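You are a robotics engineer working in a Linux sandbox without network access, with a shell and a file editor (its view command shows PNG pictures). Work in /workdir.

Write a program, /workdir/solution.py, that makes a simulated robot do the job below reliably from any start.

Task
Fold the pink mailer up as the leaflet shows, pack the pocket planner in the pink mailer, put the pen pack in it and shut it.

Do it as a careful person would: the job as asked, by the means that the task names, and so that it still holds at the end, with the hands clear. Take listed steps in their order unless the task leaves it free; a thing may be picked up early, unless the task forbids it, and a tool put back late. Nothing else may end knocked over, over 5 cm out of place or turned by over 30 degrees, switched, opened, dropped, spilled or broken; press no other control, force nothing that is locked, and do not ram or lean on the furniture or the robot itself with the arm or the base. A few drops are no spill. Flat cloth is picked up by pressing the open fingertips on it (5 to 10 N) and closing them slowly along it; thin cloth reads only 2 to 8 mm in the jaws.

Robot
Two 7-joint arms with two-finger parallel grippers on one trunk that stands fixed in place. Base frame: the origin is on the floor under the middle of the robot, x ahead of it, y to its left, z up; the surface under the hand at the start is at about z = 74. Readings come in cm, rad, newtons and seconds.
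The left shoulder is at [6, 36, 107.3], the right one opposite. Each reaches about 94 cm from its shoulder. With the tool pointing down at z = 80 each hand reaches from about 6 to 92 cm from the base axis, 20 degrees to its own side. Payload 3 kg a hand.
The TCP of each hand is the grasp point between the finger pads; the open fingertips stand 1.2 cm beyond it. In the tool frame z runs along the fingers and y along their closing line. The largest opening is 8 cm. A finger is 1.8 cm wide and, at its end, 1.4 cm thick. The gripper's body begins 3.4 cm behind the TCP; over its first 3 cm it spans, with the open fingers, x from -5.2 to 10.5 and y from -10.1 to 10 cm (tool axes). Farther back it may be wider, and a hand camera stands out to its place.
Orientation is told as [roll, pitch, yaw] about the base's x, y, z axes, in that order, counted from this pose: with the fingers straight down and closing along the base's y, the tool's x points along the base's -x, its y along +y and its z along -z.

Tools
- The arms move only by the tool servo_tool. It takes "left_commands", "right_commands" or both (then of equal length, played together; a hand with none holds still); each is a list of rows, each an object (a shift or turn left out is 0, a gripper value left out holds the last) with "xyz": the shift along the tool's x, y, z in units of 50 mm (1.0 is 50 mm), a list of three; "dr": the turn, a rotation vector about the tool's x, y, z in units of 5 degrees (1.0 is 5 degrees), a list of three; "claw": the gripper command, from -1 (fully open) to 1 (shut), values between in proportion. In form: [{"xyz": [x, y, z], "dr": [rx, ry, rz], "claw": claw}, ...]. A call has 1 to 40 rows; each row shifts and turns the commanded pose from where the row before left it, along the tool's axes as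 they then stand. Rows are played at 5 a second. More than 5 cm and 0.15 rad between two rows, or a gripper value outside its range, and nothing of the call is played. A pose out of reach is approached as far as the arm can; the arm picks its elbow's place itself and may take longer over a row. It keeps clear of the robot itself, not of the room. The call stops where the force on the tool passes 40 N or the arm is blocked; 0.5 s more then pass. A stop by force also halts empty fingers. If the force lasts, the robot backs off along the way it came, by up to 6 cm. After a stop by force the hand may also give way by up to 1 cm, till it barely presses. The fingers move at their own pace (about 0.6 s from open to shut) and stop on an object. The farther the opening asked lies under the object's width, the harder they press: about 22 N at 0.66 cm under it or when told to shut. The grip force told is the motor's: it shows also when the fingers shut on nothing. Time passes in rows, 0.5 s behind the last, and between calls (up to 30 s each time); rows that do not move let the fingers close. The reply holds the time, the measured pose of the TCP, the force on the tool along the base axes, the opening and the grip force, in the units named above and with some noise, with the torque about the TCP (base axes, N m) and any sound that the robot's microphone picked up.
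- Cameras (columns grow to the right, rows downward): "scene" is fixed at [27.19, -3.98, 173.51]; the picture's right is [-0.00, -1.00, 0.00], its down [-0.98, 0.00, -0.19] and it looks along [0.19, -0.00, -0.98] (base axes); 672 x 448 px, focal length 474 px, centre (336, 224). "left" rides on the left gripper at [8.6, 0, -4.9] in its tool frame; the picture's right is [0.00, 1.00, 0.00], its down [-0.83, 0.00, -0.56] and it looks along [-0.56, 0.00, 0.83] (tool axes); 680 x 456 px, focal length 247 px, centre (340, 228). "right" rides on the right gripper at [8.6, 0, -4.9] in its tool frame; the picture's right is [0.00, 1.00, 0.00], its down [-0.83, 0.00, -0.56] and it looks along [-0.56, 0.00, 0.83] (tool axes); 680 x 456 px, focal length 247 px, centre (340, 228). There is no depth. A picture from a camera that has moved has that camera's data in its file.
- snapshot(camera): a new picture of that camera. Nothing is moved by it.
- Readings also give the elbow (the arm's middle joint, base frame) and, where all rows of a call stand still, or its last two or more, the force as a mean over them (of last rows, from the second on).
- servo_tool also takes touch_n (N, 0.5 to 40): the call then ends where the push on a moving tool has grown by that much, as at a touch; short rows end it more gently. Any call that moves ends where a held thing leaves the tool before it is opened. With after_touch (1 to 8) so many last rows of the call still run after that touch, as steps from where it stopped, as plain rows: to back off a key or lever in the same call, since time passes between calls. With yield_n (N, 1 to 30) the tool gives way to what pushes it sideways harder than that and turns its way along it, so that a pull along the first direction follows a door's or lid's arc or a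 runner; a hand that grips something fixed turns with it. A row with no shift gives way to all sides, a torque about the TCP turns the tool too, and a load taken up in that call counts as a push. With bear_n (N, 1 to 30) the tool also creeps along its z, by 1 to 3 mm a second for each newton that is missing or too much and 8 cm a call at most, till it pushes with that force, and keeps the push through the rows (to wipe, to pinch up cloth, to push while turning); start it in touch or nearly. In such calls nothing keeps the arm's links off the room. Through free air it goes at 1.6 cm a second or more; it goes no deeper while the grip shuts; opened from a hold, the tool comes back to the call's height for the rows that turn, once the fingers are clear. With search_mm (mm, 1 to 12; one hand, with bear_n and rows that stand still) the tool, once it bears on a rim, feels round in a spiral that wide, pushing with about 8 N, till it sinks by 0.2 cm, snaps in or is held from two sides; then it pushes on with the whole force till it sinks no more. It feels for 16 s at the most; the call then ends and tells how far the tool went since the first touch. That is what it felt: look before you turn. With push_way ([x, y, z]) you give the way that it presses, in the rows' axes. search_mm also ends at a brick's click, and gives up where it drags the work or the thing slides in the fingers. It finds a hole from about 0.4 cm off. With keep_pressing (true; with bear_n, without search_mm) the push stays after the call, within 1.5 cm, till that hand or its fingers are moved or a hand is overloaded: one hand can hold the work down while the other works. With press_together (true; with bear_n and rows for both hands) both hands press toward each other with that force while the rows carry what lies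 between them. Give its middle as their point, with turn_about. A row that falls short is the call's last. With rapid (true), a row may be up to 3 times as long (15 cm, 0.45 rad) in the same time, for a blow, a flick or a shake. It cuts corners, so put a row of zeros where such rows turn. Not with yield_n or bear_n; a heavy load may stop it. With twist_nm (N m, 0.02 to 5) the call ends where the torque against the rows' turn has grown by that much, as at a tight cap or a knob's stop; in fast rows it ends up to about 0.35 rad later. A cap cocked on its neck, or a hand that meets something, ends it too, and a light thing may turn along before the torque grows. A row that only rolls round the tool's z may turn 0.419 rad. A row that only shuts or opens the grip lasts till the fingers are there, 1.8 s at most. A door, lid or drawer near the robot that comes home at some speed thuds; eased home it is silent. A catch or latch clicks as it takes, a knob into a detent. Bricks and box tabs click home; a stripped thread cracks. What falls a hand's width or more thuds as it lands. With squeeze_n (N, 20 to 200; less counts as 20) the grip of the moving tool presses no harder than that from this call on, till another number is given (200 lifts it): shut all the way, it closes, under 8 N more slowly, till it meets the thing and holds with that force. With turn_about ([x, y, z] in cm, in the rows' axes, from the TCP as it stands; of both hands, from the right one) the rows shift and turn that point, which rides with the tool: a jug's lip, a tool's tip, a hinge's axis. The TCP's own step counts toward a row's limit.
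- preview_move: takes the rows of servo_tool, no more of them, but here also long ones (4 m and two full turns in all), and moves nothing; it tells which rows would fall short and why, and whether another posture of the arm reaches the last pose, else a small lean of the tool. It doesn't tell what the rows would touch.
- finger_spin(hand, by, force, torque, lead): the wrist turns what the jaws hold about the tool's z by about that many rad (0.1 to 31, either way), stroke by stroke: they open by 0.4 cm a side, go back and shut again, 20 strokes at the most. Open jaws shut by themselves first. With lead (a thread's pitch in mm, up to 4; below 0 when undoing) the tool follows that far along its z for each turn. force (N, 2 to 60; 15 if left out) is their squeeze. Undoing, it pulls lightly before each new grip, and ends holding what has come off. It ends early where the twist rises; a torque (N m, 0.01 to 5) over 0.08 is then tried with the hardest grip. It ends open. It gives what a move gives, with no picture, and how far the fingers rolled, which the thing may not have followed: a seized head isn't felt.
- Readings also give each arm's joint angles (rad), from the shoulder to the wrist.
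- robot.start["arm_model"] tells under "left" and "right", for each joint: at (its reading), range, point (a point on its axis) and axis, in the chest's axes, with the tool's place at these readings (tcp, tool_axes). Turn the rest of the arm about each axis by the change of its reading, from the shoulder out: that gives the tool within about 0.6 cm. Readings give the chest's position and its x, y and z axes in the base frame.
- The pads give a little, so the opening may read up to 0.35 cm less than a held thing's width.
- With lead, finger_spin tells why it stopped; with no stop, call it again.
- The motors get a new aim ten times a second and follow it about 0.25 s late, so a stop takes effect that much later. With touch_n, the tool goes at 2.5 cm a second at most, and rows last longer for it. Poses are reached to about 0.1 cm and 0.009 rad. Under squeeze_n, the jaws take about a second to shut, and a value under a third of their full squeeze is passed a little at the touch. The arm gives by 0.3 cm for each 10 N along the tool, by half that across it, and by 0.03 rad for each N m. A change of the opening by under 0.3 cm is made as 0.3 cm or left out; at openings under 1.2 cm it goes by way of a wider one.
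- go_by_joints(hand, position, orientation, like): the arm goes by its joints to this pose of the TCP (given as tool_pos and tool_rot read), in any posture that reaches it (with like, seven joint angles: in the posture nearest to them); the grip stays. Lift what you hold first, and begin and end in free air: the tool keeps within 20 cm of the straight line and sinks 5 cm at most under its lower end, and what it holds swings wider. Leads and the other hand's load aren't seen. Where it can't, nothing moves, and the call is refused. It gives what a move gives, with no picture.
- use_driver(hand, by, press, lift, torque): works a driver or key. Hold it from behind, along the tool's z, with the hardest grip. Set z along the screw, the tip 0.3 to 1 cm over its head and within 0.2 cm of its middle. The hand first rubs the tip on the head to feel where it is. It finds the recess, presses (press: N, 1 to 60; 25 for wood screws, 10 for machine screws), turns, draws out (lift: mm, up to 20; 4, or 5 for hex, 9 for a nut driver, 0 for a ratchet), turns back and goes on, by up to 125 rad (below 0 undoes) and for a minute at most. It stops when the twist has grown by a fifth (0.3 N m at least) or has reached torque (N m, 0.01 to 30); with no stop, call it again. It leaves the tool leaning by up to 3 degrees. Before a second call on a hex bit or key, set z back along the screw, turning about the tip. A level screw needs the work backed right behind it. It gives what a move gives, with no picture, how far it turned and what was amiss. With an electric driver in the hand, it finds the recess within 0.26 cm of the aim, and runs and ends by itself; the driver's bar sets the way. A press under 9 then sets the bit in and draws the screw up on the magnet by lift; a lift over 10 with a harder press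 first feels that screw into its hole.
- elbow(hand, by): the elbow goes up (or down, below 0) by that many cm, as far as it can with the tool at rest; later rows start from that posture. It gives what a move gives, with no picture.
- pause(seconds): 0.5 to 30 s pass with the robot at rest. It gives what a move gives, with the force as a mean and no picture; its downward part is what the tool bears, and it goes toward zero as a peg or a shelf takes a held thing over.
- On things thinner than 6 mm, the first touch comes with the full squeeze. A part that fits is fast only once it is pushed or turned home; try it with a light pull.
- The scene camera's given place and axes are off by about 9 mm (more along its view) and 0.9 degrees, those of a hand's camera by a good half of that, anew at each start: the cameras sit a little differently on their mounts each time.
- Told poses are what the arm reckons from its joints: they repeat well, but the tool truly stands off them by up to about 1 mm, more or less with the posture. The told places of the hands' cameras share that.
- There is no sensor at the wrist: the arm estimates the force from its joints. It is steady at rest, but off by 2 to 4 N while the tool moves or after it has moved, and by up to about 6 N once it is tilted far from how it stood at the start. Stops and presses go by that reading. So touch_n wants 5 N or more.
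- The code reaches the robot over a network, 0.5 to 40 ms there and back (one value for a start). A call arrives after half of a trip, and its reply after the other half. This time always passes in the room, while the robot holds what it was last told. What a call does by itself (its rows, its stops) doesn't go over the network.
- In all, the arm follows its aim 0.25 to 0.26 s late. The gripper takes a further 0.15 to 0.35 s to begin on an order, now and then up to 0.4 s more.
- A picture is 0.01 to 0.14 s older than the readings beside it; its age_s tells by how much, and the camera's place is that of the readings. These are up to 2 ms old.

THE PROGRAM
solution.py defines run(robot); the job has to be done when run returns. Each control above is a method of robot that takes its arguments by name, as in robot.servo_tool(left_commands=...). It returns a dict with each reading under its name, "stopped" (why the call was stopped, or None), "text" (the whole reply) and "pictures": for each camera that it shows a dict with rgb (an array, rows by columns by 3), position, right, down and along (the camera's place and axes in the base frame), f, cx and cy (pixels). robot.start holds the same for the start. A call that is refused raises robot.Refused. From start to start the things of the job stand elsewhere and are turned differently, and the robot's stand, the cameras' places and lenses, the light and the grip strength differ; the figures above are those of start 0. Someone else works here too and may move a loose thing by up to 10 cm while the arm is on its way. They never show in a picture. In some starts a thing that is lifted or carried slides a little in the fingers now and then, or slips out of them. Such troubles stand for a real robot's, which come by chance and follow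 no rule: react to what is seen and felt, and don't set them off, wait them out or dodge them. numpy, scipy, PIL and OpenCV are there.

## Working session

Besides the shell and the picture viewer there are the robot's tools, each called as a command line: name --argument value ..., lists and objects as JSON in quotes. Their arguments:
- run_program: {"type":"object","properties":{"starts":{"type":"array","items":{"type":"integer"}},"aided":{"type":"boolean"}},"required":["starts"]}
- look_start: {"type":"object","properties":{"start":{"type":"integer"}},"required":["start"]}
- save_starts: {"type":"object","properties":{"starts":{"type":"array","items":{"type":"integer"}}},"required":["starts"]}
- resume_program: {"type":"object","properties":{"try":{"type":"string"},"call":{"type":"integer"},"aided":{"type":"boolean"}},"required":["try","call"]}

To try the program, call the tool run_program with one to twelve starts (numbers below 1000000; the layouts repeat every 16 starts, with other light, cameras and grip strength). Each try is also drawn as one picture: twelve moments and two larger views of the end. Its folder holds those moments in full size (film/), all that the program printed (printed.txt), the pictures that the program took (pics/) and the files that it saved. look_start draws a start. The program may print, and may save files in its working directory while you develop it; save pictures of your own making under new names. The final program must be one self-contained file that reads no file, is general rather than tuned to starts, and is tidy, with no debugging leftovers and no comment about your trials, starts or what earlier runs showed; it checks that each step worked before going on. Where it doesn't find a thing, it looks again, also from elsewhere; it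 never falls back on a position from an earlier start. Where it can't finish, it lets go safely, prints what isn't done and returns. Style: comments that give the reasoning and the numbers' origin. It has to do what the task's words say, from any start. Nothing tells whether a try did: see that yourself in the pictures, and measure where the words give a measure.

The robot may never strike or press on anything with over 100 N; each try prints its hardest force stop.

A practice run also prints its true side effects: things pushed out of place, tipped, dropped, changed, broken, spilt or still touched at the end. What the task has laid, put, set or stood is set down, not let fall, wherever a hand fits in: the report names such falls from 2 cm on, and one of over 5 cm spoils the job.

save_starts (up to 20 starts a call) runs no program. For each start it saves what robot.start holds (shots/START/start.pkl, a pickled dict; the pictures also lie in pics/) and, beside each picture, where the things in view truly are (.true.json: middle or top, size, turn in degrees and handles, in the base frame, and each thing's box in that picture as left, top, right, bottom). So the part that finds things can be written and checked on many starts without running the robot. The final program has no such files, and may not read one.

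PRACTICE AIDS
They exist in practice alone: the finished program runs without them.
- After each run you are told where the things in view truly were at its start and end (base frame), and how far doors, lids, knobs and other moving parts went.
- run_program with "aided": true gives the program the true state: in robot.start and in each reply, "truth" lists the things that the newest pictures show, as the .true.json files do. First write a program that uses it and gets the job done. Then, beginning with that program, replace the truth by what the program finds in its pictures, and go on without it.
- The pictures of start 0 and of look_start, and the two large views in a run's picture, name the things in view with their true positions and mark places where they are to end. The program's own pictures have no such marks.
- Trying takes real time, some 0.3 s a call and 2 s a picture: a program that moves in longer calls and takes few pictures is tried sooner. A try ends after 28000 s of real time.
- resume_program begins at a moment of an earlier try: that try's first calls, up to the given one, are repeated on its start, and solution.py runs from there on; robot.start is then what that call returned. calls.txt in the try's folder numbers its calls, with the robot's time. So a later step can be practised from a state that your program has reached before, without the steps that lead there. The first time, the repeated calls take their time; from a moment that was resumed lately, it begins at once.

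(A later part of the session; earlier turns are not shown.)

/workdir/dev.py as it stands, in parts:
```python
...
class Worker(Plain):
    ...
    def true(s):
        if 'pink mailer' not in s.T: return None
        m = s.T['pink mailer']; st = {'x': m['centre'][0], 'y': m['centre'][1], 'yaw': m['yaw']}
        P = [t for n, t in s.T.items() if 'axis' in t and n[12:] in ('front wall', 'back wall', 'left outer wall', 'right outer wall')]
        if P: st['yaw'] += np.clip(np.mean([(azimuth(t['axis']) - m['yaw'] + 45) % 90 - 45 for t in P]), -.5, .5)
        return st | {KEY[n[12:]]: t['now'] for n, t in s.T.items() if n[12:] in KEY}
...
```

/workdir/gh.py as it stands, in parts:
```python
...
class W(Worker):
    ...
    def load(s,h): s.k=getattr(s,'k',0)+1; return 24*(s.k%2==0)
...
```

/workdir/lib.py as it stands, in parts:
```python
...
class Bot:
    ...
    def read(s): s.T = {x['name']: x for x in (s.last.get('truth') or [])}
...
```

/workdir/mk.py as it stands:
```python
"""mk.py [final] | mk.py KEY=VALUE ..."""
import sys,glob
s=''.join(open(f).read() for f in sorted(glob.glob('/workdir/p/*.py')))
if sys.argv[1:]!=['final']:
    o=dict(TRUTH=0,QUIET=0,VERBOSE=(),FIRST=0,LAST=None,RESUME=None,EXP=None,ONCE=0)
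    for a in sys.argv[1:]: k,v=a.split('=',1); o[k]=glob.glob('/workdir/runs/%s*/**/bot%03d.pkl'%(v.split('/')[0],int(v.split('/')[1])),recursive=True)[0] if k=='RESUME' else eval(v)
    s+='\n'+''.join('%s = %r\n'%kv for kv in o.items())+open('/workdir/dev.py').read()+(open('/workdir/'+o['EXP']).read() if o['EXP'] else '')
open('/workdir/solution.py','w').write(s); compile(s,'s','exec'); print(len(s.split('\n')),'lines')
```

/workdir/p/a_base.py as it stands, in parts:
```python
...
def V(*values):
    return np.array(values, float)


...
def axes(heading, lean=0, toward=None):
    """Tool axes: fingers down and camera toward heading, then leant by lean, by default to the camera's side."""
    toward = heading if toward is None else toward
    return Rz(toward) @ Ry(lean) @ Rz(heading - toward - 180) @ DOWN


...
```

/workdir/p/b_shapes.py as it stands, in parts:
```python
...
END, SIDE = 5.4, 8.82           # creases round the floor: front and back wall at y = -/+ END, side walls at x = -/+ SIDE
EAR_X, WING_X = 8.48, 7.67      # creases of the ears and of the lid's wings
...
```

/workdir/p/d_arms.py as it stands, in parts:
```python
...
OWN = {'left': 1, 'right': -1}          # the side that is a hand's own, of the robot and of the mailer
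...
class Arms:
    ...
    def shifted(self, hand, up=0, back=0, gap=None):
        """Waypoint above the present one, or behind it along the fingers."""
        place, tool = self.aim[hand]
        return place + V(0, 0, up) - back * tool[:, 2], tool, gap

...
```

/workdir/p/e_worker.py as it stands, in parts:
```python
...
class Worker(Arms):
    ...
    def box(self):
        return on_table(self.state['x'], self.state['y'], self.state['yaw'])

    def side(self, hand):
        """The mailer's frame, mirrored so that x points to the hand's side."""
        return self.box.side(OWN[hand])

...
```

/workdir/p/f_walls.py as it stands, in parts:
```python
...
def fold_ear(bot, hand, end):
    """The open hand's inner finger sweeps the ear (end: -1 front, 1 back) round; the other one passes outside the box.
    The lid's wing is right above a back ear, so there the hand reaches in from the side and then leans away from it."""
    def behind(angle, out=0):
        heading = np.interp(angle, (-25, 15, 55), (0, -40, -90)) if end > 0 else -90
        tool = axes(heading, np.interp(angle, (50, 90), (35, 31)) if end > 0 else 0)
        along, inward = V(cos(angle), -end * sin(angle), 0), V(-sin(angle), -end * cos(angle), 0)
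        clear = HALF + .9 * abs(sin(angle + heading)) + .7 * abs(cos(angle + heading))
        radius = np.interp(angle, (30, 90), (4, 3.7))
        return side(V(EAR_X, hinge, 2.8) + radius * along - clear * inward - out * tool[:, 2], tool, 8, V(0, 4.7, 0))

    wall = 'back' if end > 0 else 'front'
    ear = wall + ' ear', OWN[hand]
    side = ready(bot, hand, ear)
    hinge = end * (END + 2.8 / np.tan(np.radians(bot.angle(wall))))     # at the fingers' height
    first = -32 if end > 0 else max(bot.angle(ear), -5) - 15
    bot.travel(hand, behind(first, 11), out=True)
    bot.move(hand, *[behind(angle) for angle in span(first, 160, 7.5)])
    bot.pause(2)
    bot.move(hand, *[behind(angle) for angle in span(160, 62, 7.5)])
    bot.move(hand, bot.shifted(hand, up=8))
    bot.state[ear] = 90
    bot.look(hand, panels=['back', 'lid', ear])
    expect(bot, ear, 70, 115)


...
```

```bash
cd /workdir; head -75 runs/091_start13/printed.txt | cut -c1-170
```

```text
  look 162 True [-0.01  0.05  0.08] F 83/0 B 83/0 L 5/1
  REFUSED 170 go_by_joints was refused: it found no way there; nothing moved  [38.8  31.16 86.82] [-1.99  1.08  1.37  2.89 -1.05  0.59 -0.99] [-0.   -0.61 -1.43] [-1.82  
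folding the left back ear #159-177 b-=-10 b+=86 F=90 B=78
  look 179 True [-0.25 -0.   -0.09]
folding the left front ear #178-186 f+=90
  look 188 True [-0.08 -0.03 -0.05] F 83/90
  look 198 True [-0.07  0.09  0.25]
  look 206 True [-0.02  0.    0.2 ] b- 178/88
folding the right back ear #187-206 b-=88
folding the right front ear #207-215 f-=90
  look 217 True [0.02 0.04 0.21] F 85/90
   #219 L[5.0 -5.4 3.4] F[1 -0 1] g0.27 R[-11.8 -5.4 17.9] F[-1 0 1] g2.52 M[0.0 0.0 0.2] -0 t0 
   #220 L[5.0 -5.4 3.4] F[-1 -1 2] g0.27 R[-4.9 -5.4 3.4] F[-1 -0 0] g2.52 M[0.0 0.0 0.2] -0 t0 
   #221 L[5.0 -5.4 3.4] F[1 0 1] g0.27 R[-5.0 -5.4 3.4] F[-1 -1 0] g0.27 M[0.0 0.0 0.2] -0 t0 
   #222 L[5.0 -5.4 3.4] F[1 -1 1] g2.48 R[-5.0 -5.3 3.4] F[-1 -0 0] g0.27 M[0.1 0.1 0.2] -0 t0 
   #223 L[18.4 -6.0 14.9] F[-0 -0 1] g2.48 R[-5.0 -5.4 3.4] F[-1 1 0] g0.27 M[0.0 0.1 0.2] -0 t0 
   #224 L[18.4 -6.0 14.9] F[1 -1 2] g2.48 R[-5.0 -5.4 3.4] F[-1 1 0] g0.27 M[0.0 0.1 0.2] -0 t0 
   #226 L[18.1 -4.6 27.5] F[2 -1 1] g7.99 R[-5.0 -5.4 3.4] F[-2 -0 1] g0.27 M[0.0 0.1 0.2] -0 t0 
   #229 L[24.0 0.3 15.2] F[0 -1 2] g0.00 R[-5.0 -5.4 3.4] F[-2 -0 1] g0.27 M[0.0 0.0 0.2] -0 t0 
   #230 L[24.0 0.3 11.2] F[1 -0 3] g0.00 R[-5.8 -5.3 5.2] F[-0 1 0] g0.27 M[-0.2 0.0 2.7] -0 t12 T-=3 F=86 O-=6
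   #231 L[20.6 0.3 4.0] F[1 -2 1] g0.00 R[-5.9 -5.4 5.2] F[-3 -0 -0] g0.27 M[-0.4 -0.0 2.6] -0 t11 
   #232 L[10.4 -0.0 10.4] F[1 -0 0] g0.00 R[-5.0 -5.3 3.4] F[-1 3 0] g0.27 M[0.0 0.1 0.2] -0 t0 I+=5 T+=6 F=90 O-=1 O+=85
   #233 L[8.9 -0.1 6.7] F[0 -3 2] g6.94 R[-5.0 -5.3 3.4] F[-1 4 1] g0.27 M[0.0 0.1 0.1] -0 t0 I+=15 b+=93 T+=72 O+=89
   #234 L[7.6 -0.0 4.5] F[-2 -1 5] g6.29 R[-5.0 -5.3 3.4] F[-3 3 1] g0.27 M[-0.1 0.1 0.1] -0 t0 I+=46 b+=98
   #235 L[7.9 -0.1 3.1] F[-2 -2 3] g3.57 R[-5.0 -5.3 3.4] F[0 4 0] g0.27 M[0.0 0.1 0.1] -0 t0 I+=78 b+=89
   #236 L[7.9 -0.1 2.7] F[-0 -2 4] g2.35 R[-5.1 -5.4 3.4] F[-2 3 1] g0.27 M[0.0 0.0 0.1] -0 t0 I+=92 T+=67
   #237 L[8.4 -0.1 2.4] F[2 -1 9] g0.92 R[-5.1 -5.4 3.4] F[-4 2 -0] g0.27 M[-0.1 0.0 0.2] -0 t0 I+=114
   #238 L[8.5 -0.1 2.4] F[-1 -1 1] g0.88 R[-5.1 -5.3 3.4] F[-2 2 -0] g0.27 M[-0.1 0.1 0.2] -0 t0 T+=64 B=81
  NOTE 239 STOP stopped in row 3 (left hand): the force on the tool passed its limit at 40 N (the readings
   #239 L[8.3 -0.3 1.8] F[-2 -1 6] g1.60 R[-5.0 -5.4 3.4] F[-2 0 -0] g0.27 M[0.0 0.0 0.2] -0 t0 I+=105 T+=67
   #240 L[8.3 -0.3 1.7] F[-3 -4 32] g1.63 R[-5.1 -5.3 3.4] F[-1 -0 -0] g0.27 M[0.0 0.0 0.2] -0 t0 I+=99 T+=74
   #241 L[8.6 0.1 2.1] F[-0 -2 1] g2.35 R[-5.0 -5.4 3.4] F[-2 1 1] g0.27 M[0.0 0.0 0.2] -0 t0 I+=103 T+=68
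   #242 L[8.5 0.1 2.1] F[-1 -1 1] g0.88 R[-5.0 -5.3 3.4] F[-2 0 1] g0.27 M[0.0 0.1 0.2] -0 t0 I+=112
   #243 L[8.5 -0.0 1.8] F[3 7 30] g0.92 R[-5.1 -5.3 3.4] F[-4 -2 -0] g0.27 M[0.0 0.0 0.2] -0 t0 
   #244 L[8.5 -0.0 1.8] F[-1 -1 3] g1.63 R[-5.0 -5.3 3.4] F[-0 1 1] g0.27 M[0.1 0.1 0.1] -0 t0 I+=106
   #245 L[8.4 -0.0 1.7] F[3 6 33] g1.60 R[-5.0 -5.3 3.4] F[-1 -1 0] g0.27 M[0.0 0.1 0.1] -0 t0 I+=102 T+=72
   #246 L[8.4 0.0 2.3] F[-1 -1 0] g2.35 R[-5.0 -5.4 3.4] F[-1 -0 1] g0.27 M[0.0 0.0 0.2] -0 t0 T+=67
   #247 L[8.5 0.0 2.2] F[2 -1 2] g0.88 R[-5.0 -5.3 3.4] F[-4 -1 0] g0.27 M[-0.1 0.0 0.2] -0 t0 I+=113
   #248 L[8.5 -0.1 1.9] F[4 7 30] g0.92 R[-5.1 -5.3 3.4] F[-3 -2 -0] g0.27 M[-0.1 0.0 0.2] -0 t0 I+=108 T+=72
   #249 L[8.5 -0.1 1.9] F[-0 -1 -0] g1.60 R[-5.0 -5.3 3.4] F[-3 -0 0] g0.27 M[-0.1 0.1 0.2] -0 t0 
  NOTE 250 heard: click, click
   #250 L[8.3 -0.1 1.6] F[0 1 27] g1.60 R[-5.0 -5.3 3.4] F[-3 -1 -0] g0.27 M[-0.1 0.1 0.2] -0 t0 I+=99 T+=82
   #251 L[8.5 -0.0 2.3] F[1 -0 -0] g2.31 R[-5.0 -5.3 3.4] F[-2 -0 0] g0.27 M[-0.1 0.0 0.2] -0 t0 B=88
   #252 L[8.5 -0.0 9.0] F[-0 -3 -1] g2.31 R[-5.0 -5.4 3.4] F[-2 -0 0] g0.27 M[-0.1 0.0 0.2] -0 t0 
folding the left side wall #216-253 
   #256 L[18.1 -4.6 27.5] F[-1 -1 -0] g7.99 R[-5.0 -5.3 3.4] F[-2 1 -0] g0.27 M[-0.1 0.0 0.2] -0 t0 
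  look 257 True [-0.24 -0.05 -0.19] F 85/90
   #259 L[11.8 -5.4 17.9] F[1 -1 1] g2.52 R[-4.9 -5.4 3.4] F[-2 0 -0] g0.27 M[0.1 0.1 0.2] -0 t0 
   #260 L[5.0 -5.3 3.3] F[-1 -2 1] g2.52 R[-4.9 -5.4 3.4] F[-1 1 0] g0.27 M[0.1 0.1 0.2] -0 t0 
   #261 L[5.0 -5.3 3.3] F[-2 -1 0] g0.27 R[-4.9 -5.4 3.4] F[-2 0 0] g0.27 M[0.0 0.1 0.2] -0 t0 
   #262 L[5.0 -5.4 3.3] F[-1 -1 -0] g0.27 R[-4.9 -5.4 3.4] F[-2 1 0] g2.48 M[0.0 0.0 0.2] -0 t0 
   #263 L[5.0 -5.4 3.3] F[-2 -2 1] g0.27 R[-18.6 -5.9 14.9] F[-2 2 -1] g2.48 M[0.0 0.0 0.2] -0 t0 
   #264 L[5.0 -5.3 3.3] F[-2 -2 1] g0.27 R[-18.5 -5.9 14.9] F[-2 2 -1] g2.48 M[0.0 0.0 0.2] -0 t0 
   #266 L[5.0 -5.3 3.3] F[-3 -2 1] g0.27 R[-18.1 -4.6 27.5] F[-3 0 2] g7.96 M[0.0 0.0 0.2] -0 t0 
   #269 L[5.0 -5.3 3.3] F[-1 -1 1] g0.27 R[-23.8 0.3 15.2] F[-1 1 1] g0.00 M[0.0 0.0 0.2] -0 t0 
   #270 L[5.9 -5.4 4.2] F[1 0 0] g0.27 R[-23.8 0.4 11.2] F[-2 -0 0] g0.00 M[0.3 -0.0 2.3] -0 t13 
   #271 L[5.9 -5.4 4.2] F[-0 -2 1] g0.27 R[-20.4 0.2 4.0] F[-1 1 -2] g0.00 M[0.4 -0.1 2.2] -0 t13 
   #272 L[5.0 -5.4 3.3] F[-0 -2 3] g0.27 R[-10.4 -0.0 10.5] F[-1 0 0] g0.00 M[0.1 -0.0 0.2] -0 t0 I-=6 T-=6 O-=84
   #273 L[5.0 -5.4 3.3] F[1 -2 2] g0.27 R[-8.8 -0.0 6.7] F[-1 0 1] g7.07 M[0.0 0.0 0.2] -0 t0 I-=12 T-=74 O-=90
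   #275 L[5.0 -5.4 3.3] F[0 1 1] g0.27 R[-7.6 -0.0 4.5] F[-1 1 2] g6.36 M[0.0 0.0 0.2] -0 t0 T-=99
   #276 L[5.0 -5.4 3.3] F[-3 -0 0] g0.31 R[-7.8 -0.0 3.2] F[0 -0 2] g3.64 M[-0.0 -0.1 0.2] 1 t0 I-=45
   #277 L[5.0 -5.4 3.3] F[-1 -1 2] g0.27 R[-7.8 -0.0 2.7] F[1 -1 2] g2.24 M[-0.0 -0.1 0.2] -0 t0 I-=60
   #278 L[5.0 -5.4 3.3] F[-1 -2 0] g0.27 R[-8.1 -0.0 2.7] F[4 2 10] g1.84 M[-0.0 -0.1 0.1] 1 t0 I-=77 T-=88
   #279 L[5.0 -5.4 3.3] F[-1 -3 -1] g0.27 R[-8.1 -0.1 2.5] F[-0 6 36] g1.87 M[-0.0 -0.1 0.1] 1 t0 I-=80 T-=85
   #280 L[5.1 -5.4 3.4] F[1 -2 2] g0.27 R[-8.1 -0.1 2.5] F[-3 1 -0] g1.56 M[0.1 -0.0 0.2] -0 t0 I-=94 T-=76
   #281 L[5.0 -5.4 3.4] F[2 -4 3] g0.27 R[-8.2 -0.1 1.8] F[-0 3 22] g1.50 M[0.1 -0.1 0.2] -0 t0 I-=99 T-=73
   #282 L[5.0 -5.4 3.3] F[-1 -1 1] g0.27 R[-8.4 -0.1 2.3] F[-1 0 -1] g2.28 M[0.0 0.0 0.2] -0 t0 
   #283 L[5.0 -5.4 3.3] F[-0 -1 1] g0.27 R[-8.4 -0.0 2.3] F[-1 0 3] g1.02 M[0.0 0.0 0.2] -0 t0 I-=109 T-=70
  NOTE 284 heard: click, click
   #284 L[5.0 -5.4 3.4] F[1 -2 2] g0.27 R[-8.4 -0.1 1.7] F[-7 2 23] g0.92 M[0.1 -0.0 0.2] -0 t0 I-=98 T-=82
   #285 L[5.0 -5.4 3.3] F[-2 -2 1] g0.27 R[-8.4 -0.1 1.7] F[-1 0 0] g1.63 M[0.0 0.0 0.2] -0 t0 
   #286 L[5.0 -5.4 3.3] F[-2 -3 0] g0.27 R[-8.3 -0.1 1.6] F[-2 1 19] g1.63 M[0.0 0.0 0.2] -0 t0 I-=91 T-=89
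   #287 L[5.0 -5.4 3.3] F[-2 -2 1] g0.27 R[-8.4 0.1 2.3] F[-2 1 -0] g2.31 M[0.0 0.0 0.2] -0 t0 
   #288 L[5.0 -5.4 3.3] F[-0 0 1] g0.27 R[-8.5 -0.0 9.0] F[-3 1 -1] g2.31 M[0.0 0.0 0.2] -0 t0 
folding the right side wall #254-290 
```

View /workdir/runs/091_start13/film.png

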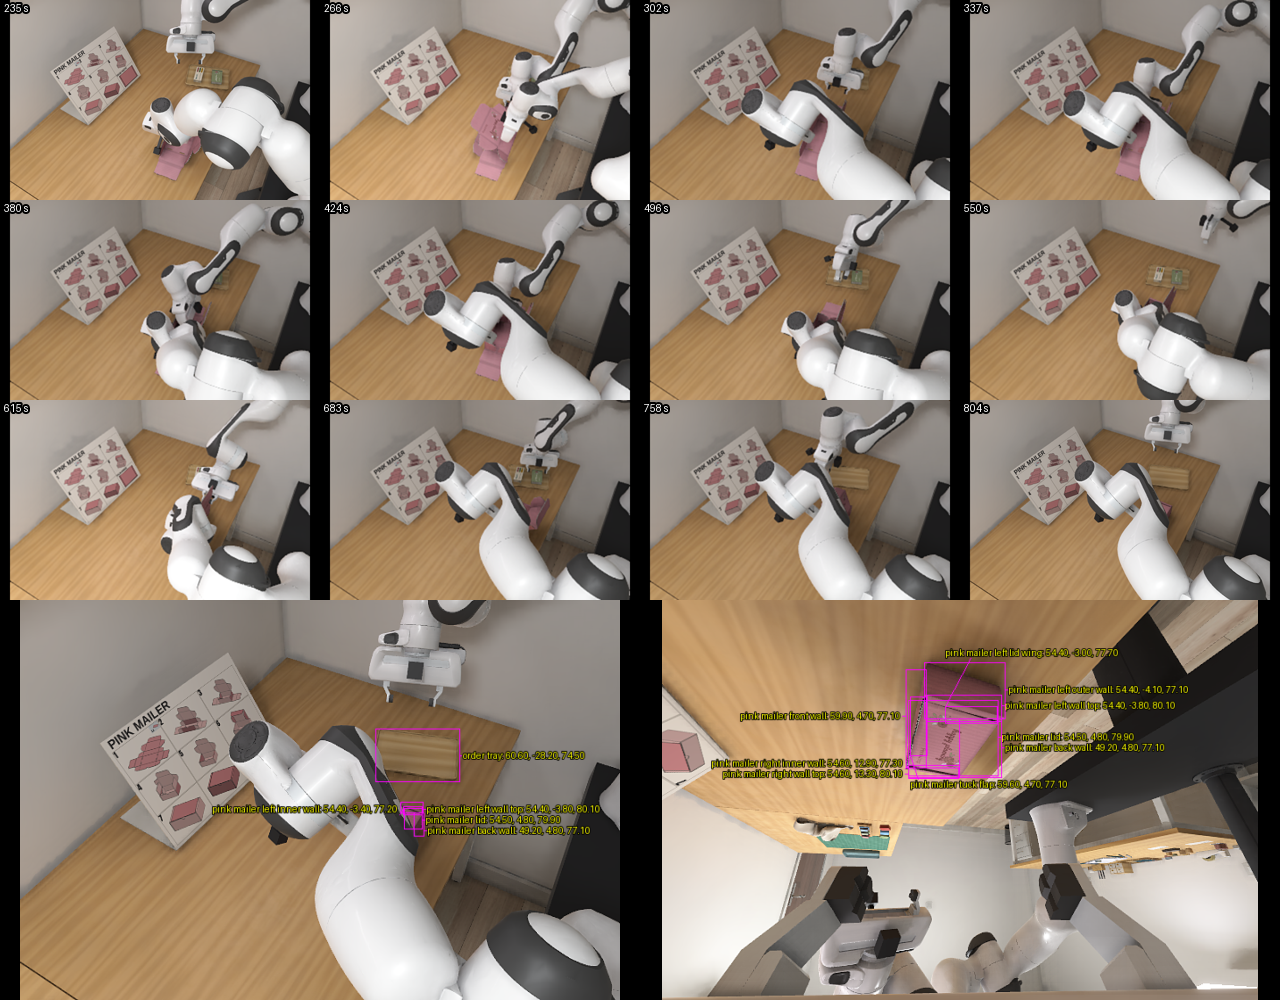

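```bash
cd /workdir; cp -r p p_091; cat > x3.py <<'E'
_move=Worker.move
def move(s,hand,*way,**o):
    if len(way)>10 and 'ear' in s.step:
        for i in range(0,len(way),3):
            _move(s,hand,*way[i:i+3],**o); t=s.true(); print('     B %.1f L %.1f W %.1f b %.1f'%(t['back'],t.get('lid',0),t.get(('wing',1),0),t['back ear',1]),s.box.matrix.T@s.reading['left_wrist_force'])
    else: _move(s,hand,*way,**o)
Worker.move=move
E
python mk.py TRUTH=1 QUIET=1 FIRST=4 LAST=5 ONCE=1 RESUME=090_start13/158 "EXP='x3.py'"
```

```text
1338 lines
```

resume_program --try "090_start13" --call 158 --aided true

```text
start 13: the program ran to its end; ended at 342 s after 32 calls; force stops 0; side effects: order box front is still touched; picture: runs/092_start13/film.png
truly, at the start (base frame, cm): pink mailer middle [60.6, 17.1, 74.1], turned -110.0 degrees; pocket planner middle [56.0, -29.6, 75.2], turned -71.0 degrees; pink mailer inside top [61.0, 17.0, 74.3], turned -110.0 degrees; pen pack middle [65.3, -26.7, 75.2], turned -76.0 degrees; pink mailer front wall middle [52.8, 19.9, 74.1], turned to 0.0 degrees (shut 90.0, open 0.0); order tray middle [60.6, -28.2, 74.5], turned -73.0 degrees; pink mailer right front ear middle [49.3, 9.6, 74.1], turned to -0.0 degrees (shut 90.0, open 0.0); pink mailer left front ear middle [56.5, 30.1, 74.1], turned to -0.0 degrees (shut 90.0, open 0.0); pink mailer right outer wall middle [56.7, 6.0, 74.1], turned to -0.0 degrees (shut 90.0, open 0.0); pink mailer left outer wall middle [64.6, 28.3, 74.1], turned to -0.0 degrees (shut 90.0, open 0.0); pink mailer back wall middle [68.5, 14.3, 74.1], turned to -0.0 degrees (shut 90.0, open 0.0); pink mailer right wall top middle [55.6, 2.9, 74.1], turned to 0.0 degrees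 (shut 90.0, open 0.0); pink mailer left wall top middle [65.7, 31.3, 74.1], turned to 0.0 degrees (shut 90.0, open 0.0); pink mailer right back ear middle [64.8, 4.1, 74.1], turned to 0.0 degrees (shut 90.0, open 0.0); pink mailer left back ear middle [72.0, 24.6, 74.1], turned to 0.0 degrees (shut 90.0, open 0.0); pink mailer right inner wall middle [54.5, -0.1, 74.1], turned to 0.0 degrees (shut 90.0, open 0.0)
truly, at the end (base frame, cm): pink mailer middle [54.7, 15.0, 74.2], turned 98.0 degrees; pink mailer inside top [54.3, 15.0, 74.3], turned 98.0 degrees; pink mailer left front ear middle [61.7, 5.0, 77.0], turned to -1.2 degrees (shut 90.0, open 0.0); pink mailer front wall middle [60.1, 15.8, 77.1], turned to 89.7 degrees (shut 90.0, open 0.0); pink mailer left outer wall middle [56.4, 3.3, 74.2], turned to 0.4 degrees (shut 90.0, open 0.0); pink mailer left wall top middle [56.9, 0.1, 74.2], turned to -0.3 degrees (shut 90.0, open 0.0); pink mailer back wall middle [48.7, 14.2, 77.0], turned to 77.1 degrees (shut 90.0, open 0.0); pink mailer left back ear middle [49.9, 3.4, 76.8], turned to -9.9 degrees (shut 90.0, open 0.0); pink mailer left inner wall middle [57.3, -3.1, 74.2], turned to 0.2 degrees (shut 90.0, open 0.0); pink mailer left lid wing middle [48.3, 4.1, 85.1], turned to 0.1 degrees (shut 90.0, open 0.0); pink mailer lid middle [47.0, 13.9, 85.0], turned to 0.8 degrees (shut 90.0, open 0.0); pink mailer right front ear middle [58.6, 26.5, 77.0], turned to -1.2 degrees (shut 90.0, open 0.0); pink mailer right back ear middle [49.8, 23.1, 77.4], turned to 85.5 degrees (shut 90.0, open 0.0); pink mailer right outer wall middle [53.0, 26.7, 74.2], turned to 0.0 degrees (shut 90.0, open 0.0); pink mailer tuck flap middle [45.3, 13.7, 92.7], turned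 to 0.3 degrees (shut 90.0, open 0.0); pink mailer right lid wing middle [45.6, 23.7, 85.1], turned to 0.2 degrees (shut 90.0, open 0.0)
truly, parts that move: pink mailer front wall turns from 90 (shut) to 0 (open) degrees: 0 at the start, 0 to 90 on the way, 89.7 at the end; pink mailer right front ear turns from 90 (shut) to 0 (open) degrees: -0 at the start, -1.3 to -0 on the way, -1.2 at the end; pink mailer left front ear turns from 90 (shut) to 0 (open) degrees: -0 at the start, -1.3 to -0 on the way, -1.2 at the end; pink mailer right outer wall turns from 90 (shut) to 0 (open) degrees: -0 at the start, -0 to 0.1 on the way, 0 at the end; pink mailer left outer wall turns from 90 (shut) to 0 (open) degrees: -0 at the start, -0 to 0.4 on the way, 0.4 at the end; pink mailer back wall turns from 90 (shut) to 0 (open) degrees: -0 at the start, -0 to 90.4 on the way, 77.1 at the end; pink mailer right wall top turns from 90 (shut) to 0 (open) degrees: 0 at the start, 0 to 0.1 on the way, 0.1 at the end; pink mailer left wall top turns from 90 (shut) to 0 (open) degrees: 0 at the start, -0.3 to 0 on the way, -0.3 at the end
  REFUSED 170 go_by_joints was refused: it found no way there; nothing moved  [38.82 31.17 86.82] [-1.99  1.07  1.37  2.89 -1.04  0.59 -0.99] [-0.   -0.61 -1.43] [-1.82  0.93  1.64  2.62 -0.62  0.84 -1.16]
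     B 81.8 L 1.0 W 0.2 b -7.6 [-0.04 -0.3   0.9 ]
     B 84.9 L 1.0 W 0.2 b 11.9 [-0.67  1.    1.  ]
     B 88.7 L 1.0 W 0.2 b 33.5 [ 2.66 -1.18  1.2 ]
     B 89.2 L 1.0 W 0.2 b 57.0 [ 3.91 -2.37  2.7 ]
     B 89.6 L 1.0 W 0.2 b 75.9 [ 1.54 -0.52  0.6 ]
     B 90.1 L 1.0 W 0.2 b 94.0 [ 1.85 -1.17  1.1 ]
     B 90.4 L 1.0 W 0.2 b 115.2 [ 0.65 -0.4   0.  ]
     B 87.5 L 1.0 W 0.2 b 135.2 [ 1.29 -0.18  0.4 ]
     B 81.7 L 1.0 W 0.2 b 153.8 [-0.03 -1.61  2.  ]
     B 78.1 L 1.0 W 0.2 b 140.1 [ 0.99 -0.14  1.  ]
     B 77.5 L 1.0 W 0.2 b 119.9 [0.73 0.91 1.8 ]
     B 77.4 L 1.0 W 0.2 b 102.3 [-0.11 -0.79  2.4 ]
     B 77.1 L 1.0 W 0.2 b 89.3 [ 0.98 -0.24  0.2 ]
     B 77.1 L 1.0 W 0.2 b 85.5 [-0.07  0.21  0.9 ]
folding the left back ear #159-189 b-=-10 b+=86 F=90 B=77
```

```bash
cd /workdir; python - <<'E'
s=open('p/f_walls.py').read()
s=s.replace('''    bot.move(hand, bot.shifted(hand, up=8))
    bot.state[ear] = 90
''','''    bot.move(hand, bot.shifted(hand, up=5))
    if end > 0:     # the sweep has pushed the back wall out again; a press on the ear's top edge, 5.6 high, rights it
        bot.move(hand, *[side((EAR_X, END - 2.6, z), axes(-90, 35), 8, V(.9, 4.7, 0)) for z in (7.5, 6.3, 5.2, 5.2, 5.2, 6.3)], step=.6)
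    bot.move(hand, bot.shifted(hand, up=4))
    bot.state[ear] = 90
''')
open('p/f_walls.py','w').write(s)
E
cat > x3.py <<'E'
_move=Worker.move
def move(s,hand,*way,**o):
    if len(way)==6 and 'ear' in s.step:
        for i in (0,1,2,5):
            _move(s,hand,way[i],**o); t=s.true(); print('     B %.1f L %.1f W %.1f b %.1f'%(t['back'],t.get('lid',0),t.get(('wing',OWN[hand]),0),t['back ear',OWN[hand]]),s.box.matrix.T@s.reading[hand+'_wrist_force'])
    else: _move(s,hand,*way,**o)
Worker.move=move
E
python mk.py TRUTH=1 QUIET=1 "VERBOSE=('side wall',)" FIRST=4 LAST=9 ONCE=1 RESUME=090_start13/158 "EXP='x3.py'"
```

```text
1341 lines
```

resume_program --try "090_start13" --call 158 --aided true

```text
start 13: the program ran to its end; ended at 475 s after 103 calls; force stops 0; side effects: order box front is still touched; picture: runs/093_start13/film.png
truly, at the start (base frame, cm): pink mailer middle [60.6, 17.1, 74.1], turned -110.0 degrees; pocket planner middle [56.0, -29.6, 75.2], turned -71.0 degrees; pink mailer inside top [61.0, 17.0, 74.3], turned -110.0 degrees; pen pack middle [65.3, -26.7, 75.2], turned -76.0 degrees; pink mailer front wall middle [52.8, 19.9, 74.1], turned to 0.0 degrees (shut 90.0, open 0.0); order tray middle [60.6, -28.2, 74.5], turned -73.0 degrees; pink mailer right front ear middle [49.3, 9.6, 74.1], turned to -0.0 degrees (shut 90.0, open 0.0); pink mailer left front ear middle [56.5, 30.1, 74.1], turned to -0.0 degrees (shut 90.0, open 0.0); pink mailer right outer wall middle [56.7, 6.0, 74.1], turned to -0.0 degrees (shut 90.0, open 0.0); pink mailer left outer wall middle [64.6, 28.3, 74.1], turned to -0.0 degrees (shut 90.0, open 0.0); pink mailer back wall middle [68.5, 14.3, 74.1], turned to -0.0 degrees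 (shut 90.0, open 0.0); pink mailer right wall top middle [55.6, 2.9, 74.1], turned to 0.0 degrees (shut 90.0, open 0.0); pink mailer left wall top middle [65.7, 31.3, 74.1], turned to 0.0 degrees (shut 90.0, open 0.0); pink mailer right back ear middle [64.8, 4.1, 74.1], turned to 0.0 degrees (shut 90.0, open 0.0); pink mailer left back ear middle [72.0, 24.6, 74.1], turned to 0.0 degrees (shut 90.0, open 0.0); pink mailer right inner wall middle [54.5, -0.1, 74.1], turned to 0.0 degrees (shut 90.0, open 0.0)
truly, at the end (base frame, cm): pink mailer middle [54.8, 14.9, 74.2], turned 98.0 degrees; pink mailer inside top [54.5, 14.8, 74.3], turned 98.0 degrees; pink mailer left front ear middle [59.0, 6.9, 77.0], turned to 89.2 degrees (shut 90.0, open 0.0); pink mailer front wall middle [60.2, 15.6, 77.1], turned to 90.0 degrees (shut 90.0, open 0.0); pink mailer left back ear middle [52.9, 6.0, 77.0], turned to 87.9 degrees (shut 90.0, open 0.0); pink mailer left outer wall middle [56.5, 3.2, 74.2], turned to 0.7 degrees (shut 90.0, open 0.0); pink mailer back wall middle [49.4, 14.1, 77.1], turned to 88.0 degrees (shut 90.0, open 0.0); pink mailer left lid wing middle [50.5, 4.3, 85.3], turned to 0.1 degrees (shut 90.0, open 0.0); pink mailer lid middle [49.1, 14.1, 85.3], turned to 0.3 degrees (shut 90.0, open 0.0); pink mailer right front ear middle [56.7, 23.7, 77.0], turned to 89.5 degrees (shut 90.0, open 0.0); pink mailer left inner wall middle [57.4, -3.3, 74.4], turned to 1.3 degrees (shut 90.0, open 0.0); pink mailer right inner wall middle [53.7, 22.9, 77.2], turned to 90.0 degrees (shut 90.0, open 0.0); pink mailer right wall top middle [53.7, 23.3, 80.1], turned to 89.3 degrees (shut 90.0, open 0.0); pink mailer right outer wall middle [53.6, 23.6, 77.1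], turned to 89.5 degrees (shut 90.0, open 0.0); pink mailer right back ear middle [50.6, 22.9, 77.0], turned to 89.5 degrees (shut 90.0, open 0.0); pink mailer right lid wing middle [47.8, 23.8, 85.3], turned to 0.2 degrees (shut 90.0, open 0.0)
truly, parts that move: pink mailer front wall turns from 90 (shut) to 0 (open) degrees: 0 at the start, 0 to 90 on the way, 90 at the end; pink mailer right front ear turns from 90 (shut) to 0 (open) degrees: -0 at the start, -1.3 to 158.9 on the way, 89.5 at the end; pink mailer left front ear turns from 90 (shut) to 0 (open) degrees: -0 at the start, -1.3 to 159.1 on the way, 89.2 at the end; pink mailer right outer wall turns from 90 (shut) to 0 (open) degrees: -0 at the start, -0 to 90.4 on the way, 89.5 at the end; pink mailer left outer wall turns from 90 (shut) to 0 (open) degrees: -0 at the start, -0 to 6.2 on the way, 0.7 at the end; pink mailer back wall turns from 90 (shut) to 0 (open) degrees: -0 at the start, -0 to 88 on the way, 88 at the end; pink mailer right wall top turns from 90 (shut) to 0 (open) degrees: 0 at the start, 0 to 90.5 on the way, 89.3 at the end; pink mailer left wall top turns from 90 (shut) to 0 (open) degrees: 0 at the start, -0.3 to 2.7 on the way, 1.2 at the end
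] F[-3 1 -0] g0.27 M[0.0 0.0 0.2] -0 t0 
   #234 L[5.0 -5.4 3.4] F[-0 0 2] g2.48 R[-5.0 -5.4 3.4] F[-3 2 0] g0.27 M[0.0 0.0 0.2] -0 t0 
   #235 L[18.4 -6.0 14.8] F[-0 -1 0] g2.48 R[-5.0 -5.4 3.4] F[-2 1 -0] g0.27 M[0.0 0.1 0.2] -0 t0 
   #236 L[18.4 -6.0 14.8] F[1 1 0] g2.48 R[-5.0 -5.4 3.4] F[-2 2 0] g0.27 M[0.0 0.0 0.2] -0 t0 
   #238 L[18.1 -4.6 27.5] F[-0 -2 2] g7.99 R[-5.0 -5.4 3.4] F[-3 2 1] g0.27 M[0.0 0.0 0.2] -0 t0 
   #241 L[24.0 0.3 15.2] F[-0 -1 3] g0.00 R[-5.0 -5.4 3.4] F[-3 2 0] g0.27 M[0.0 0.0 0.2] -0 t0 
   #242 L[24.0 0.3 11.2] F[1 0 2] g0.00 R[-5.8 -5.4 5.2] F[-0 3 -1] g0.27 M[-0.3 0.0 2.7] -0 t12 T-=3 F=87 O-=6
   #243 L[20.7 0.3 4.0] F[2 -1 2] g0.00 R[-5.9 -5.5 5.2] F[-1 1 0] g0.27 M[-0.3 -0.1 2.6] -0 t11 
   #244 L[10.3 -0.1 10.4] F[1 -0 1] g0.00 R[-5.0 -5.4 3.4] F[-2 4 -0] g0.27 M[0.0 0.0 0.2] -0 t0 I+=6 T+=6 F=90 O-=1 O+=85
   #245 L[8.8 -0.0 6.7] F[0 -1 3] g6.87 R[-5.0 -5.4 3.4] F[-1 3 -1] g0.27 M[0.0 0.1 0.1] -0 t0 I+=17 b+=94 T+=70 O+=89
   #246 L[7.6 -0.0 4.5] F[1 -1 4] g6.22 R[-5.0 -5.4 3.4] F[-2 2 -2] g0.27 M[-0.1 0.1 0.2] -0 t0 I+=46 b+=97
   #247 L[7.9 -0.1 3.1] F[-0 -2 4] g3.67 R[-5.0 -5.4 3.4] F[-1 2 -0] g0.27 M[0.0 0.0 0.1] -0 t0 I+=78 b+=89
   #248 L[7.9 -0.1 2.7] F[-1 -3 4] g2.35 R[-5.0 -5.4 3.4] F[-3 1 -1] g0.27 M[0.0 0.0 0.1] -0 t0 I+=93 T+=67
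   #249 L[8.3 -0.1 2.4] F[-4 -2 2] g1.56 R[-5.0 -5.4 3.4] F[0 3 -0] g0.27 M[0.0 0.0 0.2] -0 t0 I+=108 T+=62
   #250 L[8.4 -0.1 1.8] F[-2 6 31] g1.56 R[-5.0 -5.4 3.4] F[1 2 -1] g0.27 M[0.0 0.0 0.1] -0 t0 I+=104 T+=70
   #251 L[8.4 -0.2 1.7] F[-2 5 30] g1.56 R[-5.0 -5.4 3.4] F[0 2 -1] g0.31 M[0.0 0.0 0.1] -0 t0 
   #252 L[8.4 -0.2 1.7] F[-1 6 33] g1.56 R[-5.0 -5.4 3.4] F[0 2 -1] g0.31 M[0.0 0.0 0.1] -0 t0 
   #253 L[8.6 0.0 2.2] F[-2 -1 0] g2.28 R[-5.1 -5.5 3.4] F[-1 2 0] g0.27 M[-0.1 -0.1 0.2] -0 t0 T+=68
   #254 L[8.5 -0.0 2.2] F[-3 -2 2] g0.95 R[-5.0 -5.4 3.4] F[-0 1 0] g0.27 M[0.0 0.0 0.2] -0 t0 I+=112
   #255 L[8.5 -0.1 1.7] F[-1 4 28] g0.99 R[-5.0 -5.4 3.4] F[-0 1 -0] g0.31 M[0.0 0.0 0.2] -1 t0 I+=101 T+=79 B=83
  NOTE 256 heard: click, click
   #256 L[8.5 -0.1 1.7] F[-0 0 3] g1.56 R[-5.1 -5.4 3.4] F[-3 0 -0] g0.27 M[-0.1 -0.1 0.1] -1 t0 B=88
   #257 L[8.4 -0.2 1.6] F[1 2 26] g1.56 R[-5.1 -5.4 3.4] F[-3 -1 -1] g0.31 M[-0.1 -0.1 0.2] -1 t0 I+=90 T+=90
   #258 L[8.6 0.0 2.3] F[0 -1 2] g2.24 R[-5.1 -5.4 3.4] F[-3 1 1] g0.27 M[-0.1 -0.1 0.2] -0 t0 
   #259 L[8.5 0.0 8.9] F[1 -1 0] g2.24 R[-5.1 -5.4 3.4] F[-3 1 0] g0.27 M[-0.1 -0.1 0.2] -0 t0 
folding the left side wall #228-260
```

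```bash
cd /workdir; head -22 runs/093_start13/printed.txt | cut -c1-150
```

```text
  REFUSED 170 go_by_joints was refused: it found no way there; nothing moved  [38.8  31.16 86.82] [-1.99  1.08  1.37  2.89 -1.05  0.59 -0.99] [-0.   -
     B 78.7 L 1.0 W 0.2 b 86.0 [1.41 0.71 1.4 ]
     B 78.6 L 1.0 W 0.2 b 86.0 [0.83 0.19 1.2 ]
     B 82.7 L 1.0 W 0.2 b 86.1 [ 0.39 -5.1   6.8 ]
     B 80.5 L 1.0 W 0.2 b 85.6 [-0.25 -1.08 -0.8 ]
folding the left back ear #159-182 b-=-10 b+=86 F=90 B=80
folding the left front ear #183-192 f+=89
     B 77.8 L 0.7 W 0.1 b 88.1 [-2.41  2.26  1.2 ]
     B 77.8 L 0.7 W 0.1 b 88.1 [-2.01  0.79  0.6 ]
     B 81.5 L 0.7 W 0.1 b 88.3 [-2.08 -1.12  6.8 ]
     B 78.2 L 0.7 W 0.1 b 88.1 [-1.46  1.12  1.2 ]
folding the right back ear #193-217 b-=88
folding the right front ear #218-227 f-=89
   #231 L[5.0 -5.4 3.4] F[-0 0 2] g0.27 R[-11.8 -5.5 17.9] F[-3 -1 -1] g2.52 M[0.0 0.0 0.2] -0 t0 
   #232 L[5.0 -5.4 3.4] F[2 -0 0] g0.27 R[-4.9 -5.4 3.4] F[-2 1 0] g2.52 M[0.0 0.0 0.2] -0 t0 
   #233 L[5.0 -5.4 3.4] F[1 -1 0] g0.27 R[-5.0 -5.4 3.4] F[-3 1 -0] g0.27 M[0.0 0.0 0.2] -0 t0 
   #234 L[5.0 -5.4 3.4] F[-0 0 2] g2.48 R[-5.0 -5.4 3.4] F[-3 2 0] g0.27 M[0.0 0.0 0.2] -0 t0 
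   #235 L[18.4 -6.0 14.8] F[-0 -1 0] g2.48 R[-5.0 -5.4 3.4] F[-2 1 -0] g0.27 M[0.0 0.1 0.2] -0 t0 
   #236 L[18.4 -6.0 14.8] F[1 1 0] g2.48 R[-5.0 -5.4 3.4] F[-2 2 0] g0.27 M[0.0 0.0 0.2] -0 t0 
   #238 L[18.1 -4.6 27.5] F[-0 -2 2] g7.99 R[-5.0 -5.4 3.4] F[-3 2 1] g0.27 M[0.0 0.0 0.2] -0 t0 
   #241 L[24.0 0.3 15.2] F[-0 -1 3] g0.00 R[-5.0 -5.4 3.4] F[-3 2 0] g0.27 M[0.0 0.0 0.2] -0 t0 
   #242 L[24.0 0.3 11.2] F[1 0 2] g0.00 R[-5.8 -5.4 5.2] F[-0 3 -1] g0.27 M[-0.3 0.0 2.7] -0 t12 T-=3 F=87 O-=6
```

```bash
cd /workdir; python - <<'E'
s=open('p/f_walls.py').read()
s=s.replace('''[side((EAR_X, END - 2.6, z), axes(-90, 35), 8, V(.9, 4.7, 0)) for z in (7.5, 6.3, 5.2, 5.2, 5.2, 6.3)], step=.6)''',
'''[side((EAR_X, y, z), axes(-90, 35), 8, V(.9, 4.7, 0))
                         for y, z in ((3.6, 7.5), (3.6, 5.6), (2.6, 5), (1.8, 4.8), (1.8, 4.8), (1.8, 6.5))], step=.6)''')
open('p/f_walls.py','w').write(s)
E
sed -i 's/for i in (0,1,2,5):/for i in (0,1,2,3,5):/' x3.py
python mk.py TRUTH=1 QUIET=1 FIRST=4 LAST=7 ONCE=1 RESUME=090_start13/158 "EXP='x3.py'"
```

```text
1342 lines
```

resume_program --try "090_start13" --call 158 --aided true

```text
start 13: the program ran to its end; ended at 403 s after 62 calls; force stops 0; side effects: order box front is still touched; picture: runs/094_start13/film.png
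truly, at the start (base frame, cm): pink mailer middle [60.6, 17.1, 74.1], turned -110.0 degrees; pocket planner middle [56.0, -29.6, 75.2], turned -71.0 degrees; pink mailer inside top [61.0, 17.0, 74.3], turned -110.0 degrees; pen pack middle [65.3, -26.7, 75.2], turned -76.0 degrees; pink mailer front wall middle [52.8, 19.9, 74.1], turned to 0.0 degrees (shut 90.0, open 0.0); order tray middle [60.6, -28.2, 74.5], turned -73.0 degrees; pink mailer right front ear middle [49.3, 9.6, 74.1], turned to -0.0 degrees (shut 90.0, open 0.0); pink mailer left front ear middle [56.5, 30.1, 74.1], turned to -0.0 degrees (shut 90.0, open 0.0); pink mailer right outer wall middle [56.7, 6.0, 74.1], turned to -0.0 degrees (shut 90.0, open 0.0); pink mailer left outer wall middle [64.6, 28.3, 74.1], turned to -0.0 degrees (shut 90.0, open 0.0); pink mailer back wall middle [68.5, 14.3, 74.1], turned to -0.0 degrees (shut 90.0, open 0.0); pink mailer right wall top middle [55.6, 2.9, 74.1], turned to 0.0 degrees (shut 90.0, open 0.0); pink mailer left wall top middle [65.7, 31.3, 74.1], turned to 0.0 degrees (shut 90.0, open 0.0); pink mailer right back ear middle [64.8, 4.1, 74.1], turned to 0.0 degrees (shut 90.0, open 0.0); pink mailer left back ear middle [72.0, 24.6, 74.1], turned to 0.0 degrees (shut 90.0, open 0.0); pink mailer right inner wall middle [54.5, -0.1, 74.1], turned to 0.0 degrees (shut 90.0, open 0.0)
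truly, at the end (base frame, cm): pink mailer middle [54.8, 14.9, 74.2], turned 98.0 degrees; pocket planner middle [56.0, -29.6, 75.2], turned -71.0 degrees; pink mailer inside top [54.4, 14.9, 74.3], turned 98.0 degrees; pen pack middle [65.3, -26.7, 75.2], turned -76.0 degrees; pink mailer right front ear middle [56.6, 23.8, 77.0], turned to 89.8 degrees (shut 90.0, open 0.0); pink mailer front wall middle [60.1, 15.7, 77.1], turned to 89.9 degrees (shut 90.0, open 0.0); pink mailer right back ear middle [50.4, 23.0, 77.2], turned to 86.3 degrees (shut 90.0, open 0.0); pink mailer right outer wall middle [53.1, 26.6, 74.2], turned to 0.1 degrees (shut 90.0, open 0.0); pink mailer right wall top middle [52.7, 29.9, 74.2], turned to 0.1 degrees (shut 90.0, open 0.0); pink mailer back wall middle [49.2, 14.1, 77.1], turned to 85.7 degrees (shut 90.0, open 0.0); pink mailer right lid wing middle [47.1, 23.8, 85.3], turned to -1.0 degrees (shut 90.0, open 0.0); pink mailer right inner wall middle [52.2, 33.1, 74.2], turned to -0.1 degrees (shut 90.0, open 0.0); pink mailer lid middle [48.5, 14.0, 85.3], turned to -1.3 degrees (shut 90.0, open 0.0); pink mailer left front ear middle [61.7, 4.9, 77.0], turned to -1.2 degrees (shut 90.0, open 0.0); pink mailer left back ear middle [52.8, 5.9, 77.1], turned to 87.3 degrees (shut 90.0, open 0.0); pink mailer left outer wall middle [56.4, 3.2, 74.2], turned to 0.2 degrees (shut 90.0, open 0.0)
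truly, parts that move: pink mailer front wall turns from 90 (shut) to 0 (open) degrees: 0 at the start, 0 to 89.9 on the way, 89.9 at the end; pink mailer right front ear turns from 90 (shut) to 0 (open) degrees: -0 at the start, -1.3 to 160.9 on the way, 89.8 at the end; pink mailer left front ear turns from 90 (shut) to 0 (open) degrees: -0 at the start, -1.3 to -0 on the way, -1.2 at the end; pink mailer right outer wall turns from 90 (shut) to 0 (open) degrees: -0 at the start, -0 to 0.1 on the way, 0.1 at the end; pink mailer left outer wall turns from 90 (shut) to 0 (open) degrees: -0 at the start, -0 to 0.2 on the way, 0.2 at the end; pink mailer back wall turns from 90 (shut) to 0 (open) degrees: -0 at the start, -0 to 92.5 on the way, 85.7 at the end; pink mailer right wall top turns from 90 (shut) to 0 (open) degrees: 0 at the start, 0 to 0.1 on the way, 0.1 at the end; pink mailer left wall top turns from 90 (shut) to 0 (open) degrees: 0 at the start, -0.3 to 0 on the way, -0.3 at the end
  REFUSED 170 go_by_joints was refused: it found no way there; nothing moved  [38.78 31.16 86.82] [-1.99  1.08  1.37  2.89 -1.05  0.59 -0.99] [-0.   -0.61 -1.43] [-1.82  0.93  1.63  2.62 -0.63  0.84 -1.15]
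     B 78.6 L 1.0 W 0.2 b 86.4 [ 0.58 -0.18 -2.2 ]
     B 80.4 L 1.0 W 0.2 b 86.9 [ 2.73 -3.52  5.2 ]
     B 91.9 L 1.0 W 0.2 b 87.6 [-2.83 -2.13  5.6 ]
     B 92.5 L 1.0 W 0.2 b 86.8 [-0.41  1.37  4.8 ]
     B 85.7 L 1.0 W 0.2 b 86.5 [-0.08 -0.59  0.9 ]
folding the left back ear #159-183 b-=-10 b+=86 F=90 B=83
folding the left front ear #184-193 f+=90 B=79
     B 77.9 L -0.8 W -1.1 b 87.4 [-1.01  0.75  0.1 ]
     B 79.3 L -0.8 W -1.1 b 87.5 [-1.34 -0.21  5.  ]
     B 91.1 L -0.8 W -1.1 b 87.5 [-2.2  -2.01  7.1 ]
     B 92.5 L -0.8 W -1.1 b 87.4 [-3.2   1.66  6.2 ]
     B 86.2 L -0.8 W -1.1 b 87.3 [-1.19  0.17  0.9 ]
folding the right back ear #194-219 b-=87 B=86
```

```bash
cd /workdir; python - <<'E'
import pickle,glob
for r in ('090','091','093','094'):
    d=glob.glob('runs/%s*'%r)[0]; T={int(l.split()[0]):l.split()[1] for l in open(d+'/calls.txt') if l[0].isdigit()}
    print(r,*['%d(%ss %s):%.1f'%(v['n'],T.get(v['n']),v['hand'][0],v['truth']['back']) for v in (pickle.load(open(f,'rb')) for f in sorted(glob.glob(d+'/view*.pkl'))) if v['n']<245])
E
sed -n '175,200p' runs/094_start13/calls.txt | tr '\n' ';'; ls runs/094_start13/film
```

```text
090 157(306.2s l):85.8 158(306.2s r):85.8 161(308.3s r):85.8 162(308.4s l):85.8 169(316.8s l):83.0
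175 334.3 s servo_tool;176 336.0 s servo_tool;177 337.3 s servo_tool;178 338.3 s servo_tool;179 339.2 s servo_tool;180 340.3 s servo_tool;181 341.0 s servo_tool;182 342.9 s go_by_joints;183 342.9 s snapshot;184 343.9 s go_by_joints;185 343.9 s snapshot;186 345.9 s go_by_joints;187 351.9 s servo_tool;188 354.4 s pause;189 357.9 s servo_tool;190 358.8 s servo_tool;191 359.5 s servo_tool;192 361.5 s go_by_joints;193 361.5 s snapshot;194 362.5 s go_by_joints;195 362.5 s snapshot;196 364.3 s go_by_joints;197 365.9 s servo_tool;198 367.8 s servo_tool;199 369.5 s servo_tool;200 370.8 s servo_tool;00_306s.png
01_306s.png
02_327s.png
03_327s.png
04_346s.png
05_346s.png
06_364s.png
07_364s.png
08_387s.png
09_387s.png
10_403s.png
11_403s.pngTraceback (most recent call last):
  File "<stdin>", line 4, in <module>
KeyError: 'back'
```

```bash
cd /workdir; python - <<'E'
import pickle,glob
for r in ('091','093','094'):
    d=glob.glob('runs/%s*'%r)[0]; T={int(l.split()[0]):l.split()[1] for l in open(d+'/calls.txt') if l[0].isdigit()}
    print(r,*['%d(%ss %s):%.1f/%.1f'%(v['n'],T.get(v['n']),v['hand'][0],v['truth'].get('back',0),v['truth'].get('lid',0)) for v in (pickle.load(open(f,'rb')) for f in sorted(glob.glob(d+'/view*.pkl'))) if v['n']<245])
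E
```

```text
091 161(308.1s r):0.0/1.0 162(308.2s l):0.0/1.0 169(316.9s l):83.2/1.0 177(336.5s l):78.3/0.8 179(337.7s l):78.2/0.8 186(355.0s l):77.7/0.7 188(356.1s l):77.7/0.7 198(370.0s r):77.5/0.7 206(389.5s r):77.7/0.7 208(390.6s r):77.7/0.7 215(408.7s r):77.7/0.7 217(409.7s r):77.7/0.7 227(423.7s l):77.6/0.6
093 161(308.0s r):0.0/1.0 162(308.1s l):0.0/1.0 169(316.8s l):83.2/1.0 182(341.2s l):80.0/0.7 184(342.2s l):80.0/0.7 192(360.0s l):78.3/0.7 194(361.1s l):78.3/0.7 204(375.3s r):77.9/0.7 217(399.7s r):78.1/0.6 219(400.8s r):78.1/0.6 227(419.2s r):77.8/0.6 229(420.2s r):77.8/0.6 239(434.0s l):77.7/0.6
094 161(308.1s r):0.0/1.0 162(308.1s l):0.0/1.0 169(316.8s l):82.9/1.0 183(342.9s l):83.1/-1.0 185(343.9s l):82.9/-1.0 193(361.5s l):79.2/-0.8 195(362.5s l):79.1/-0.8 205(376.6s r):78.3/-0.8 219(402.8s r):85.7/-1.3
```

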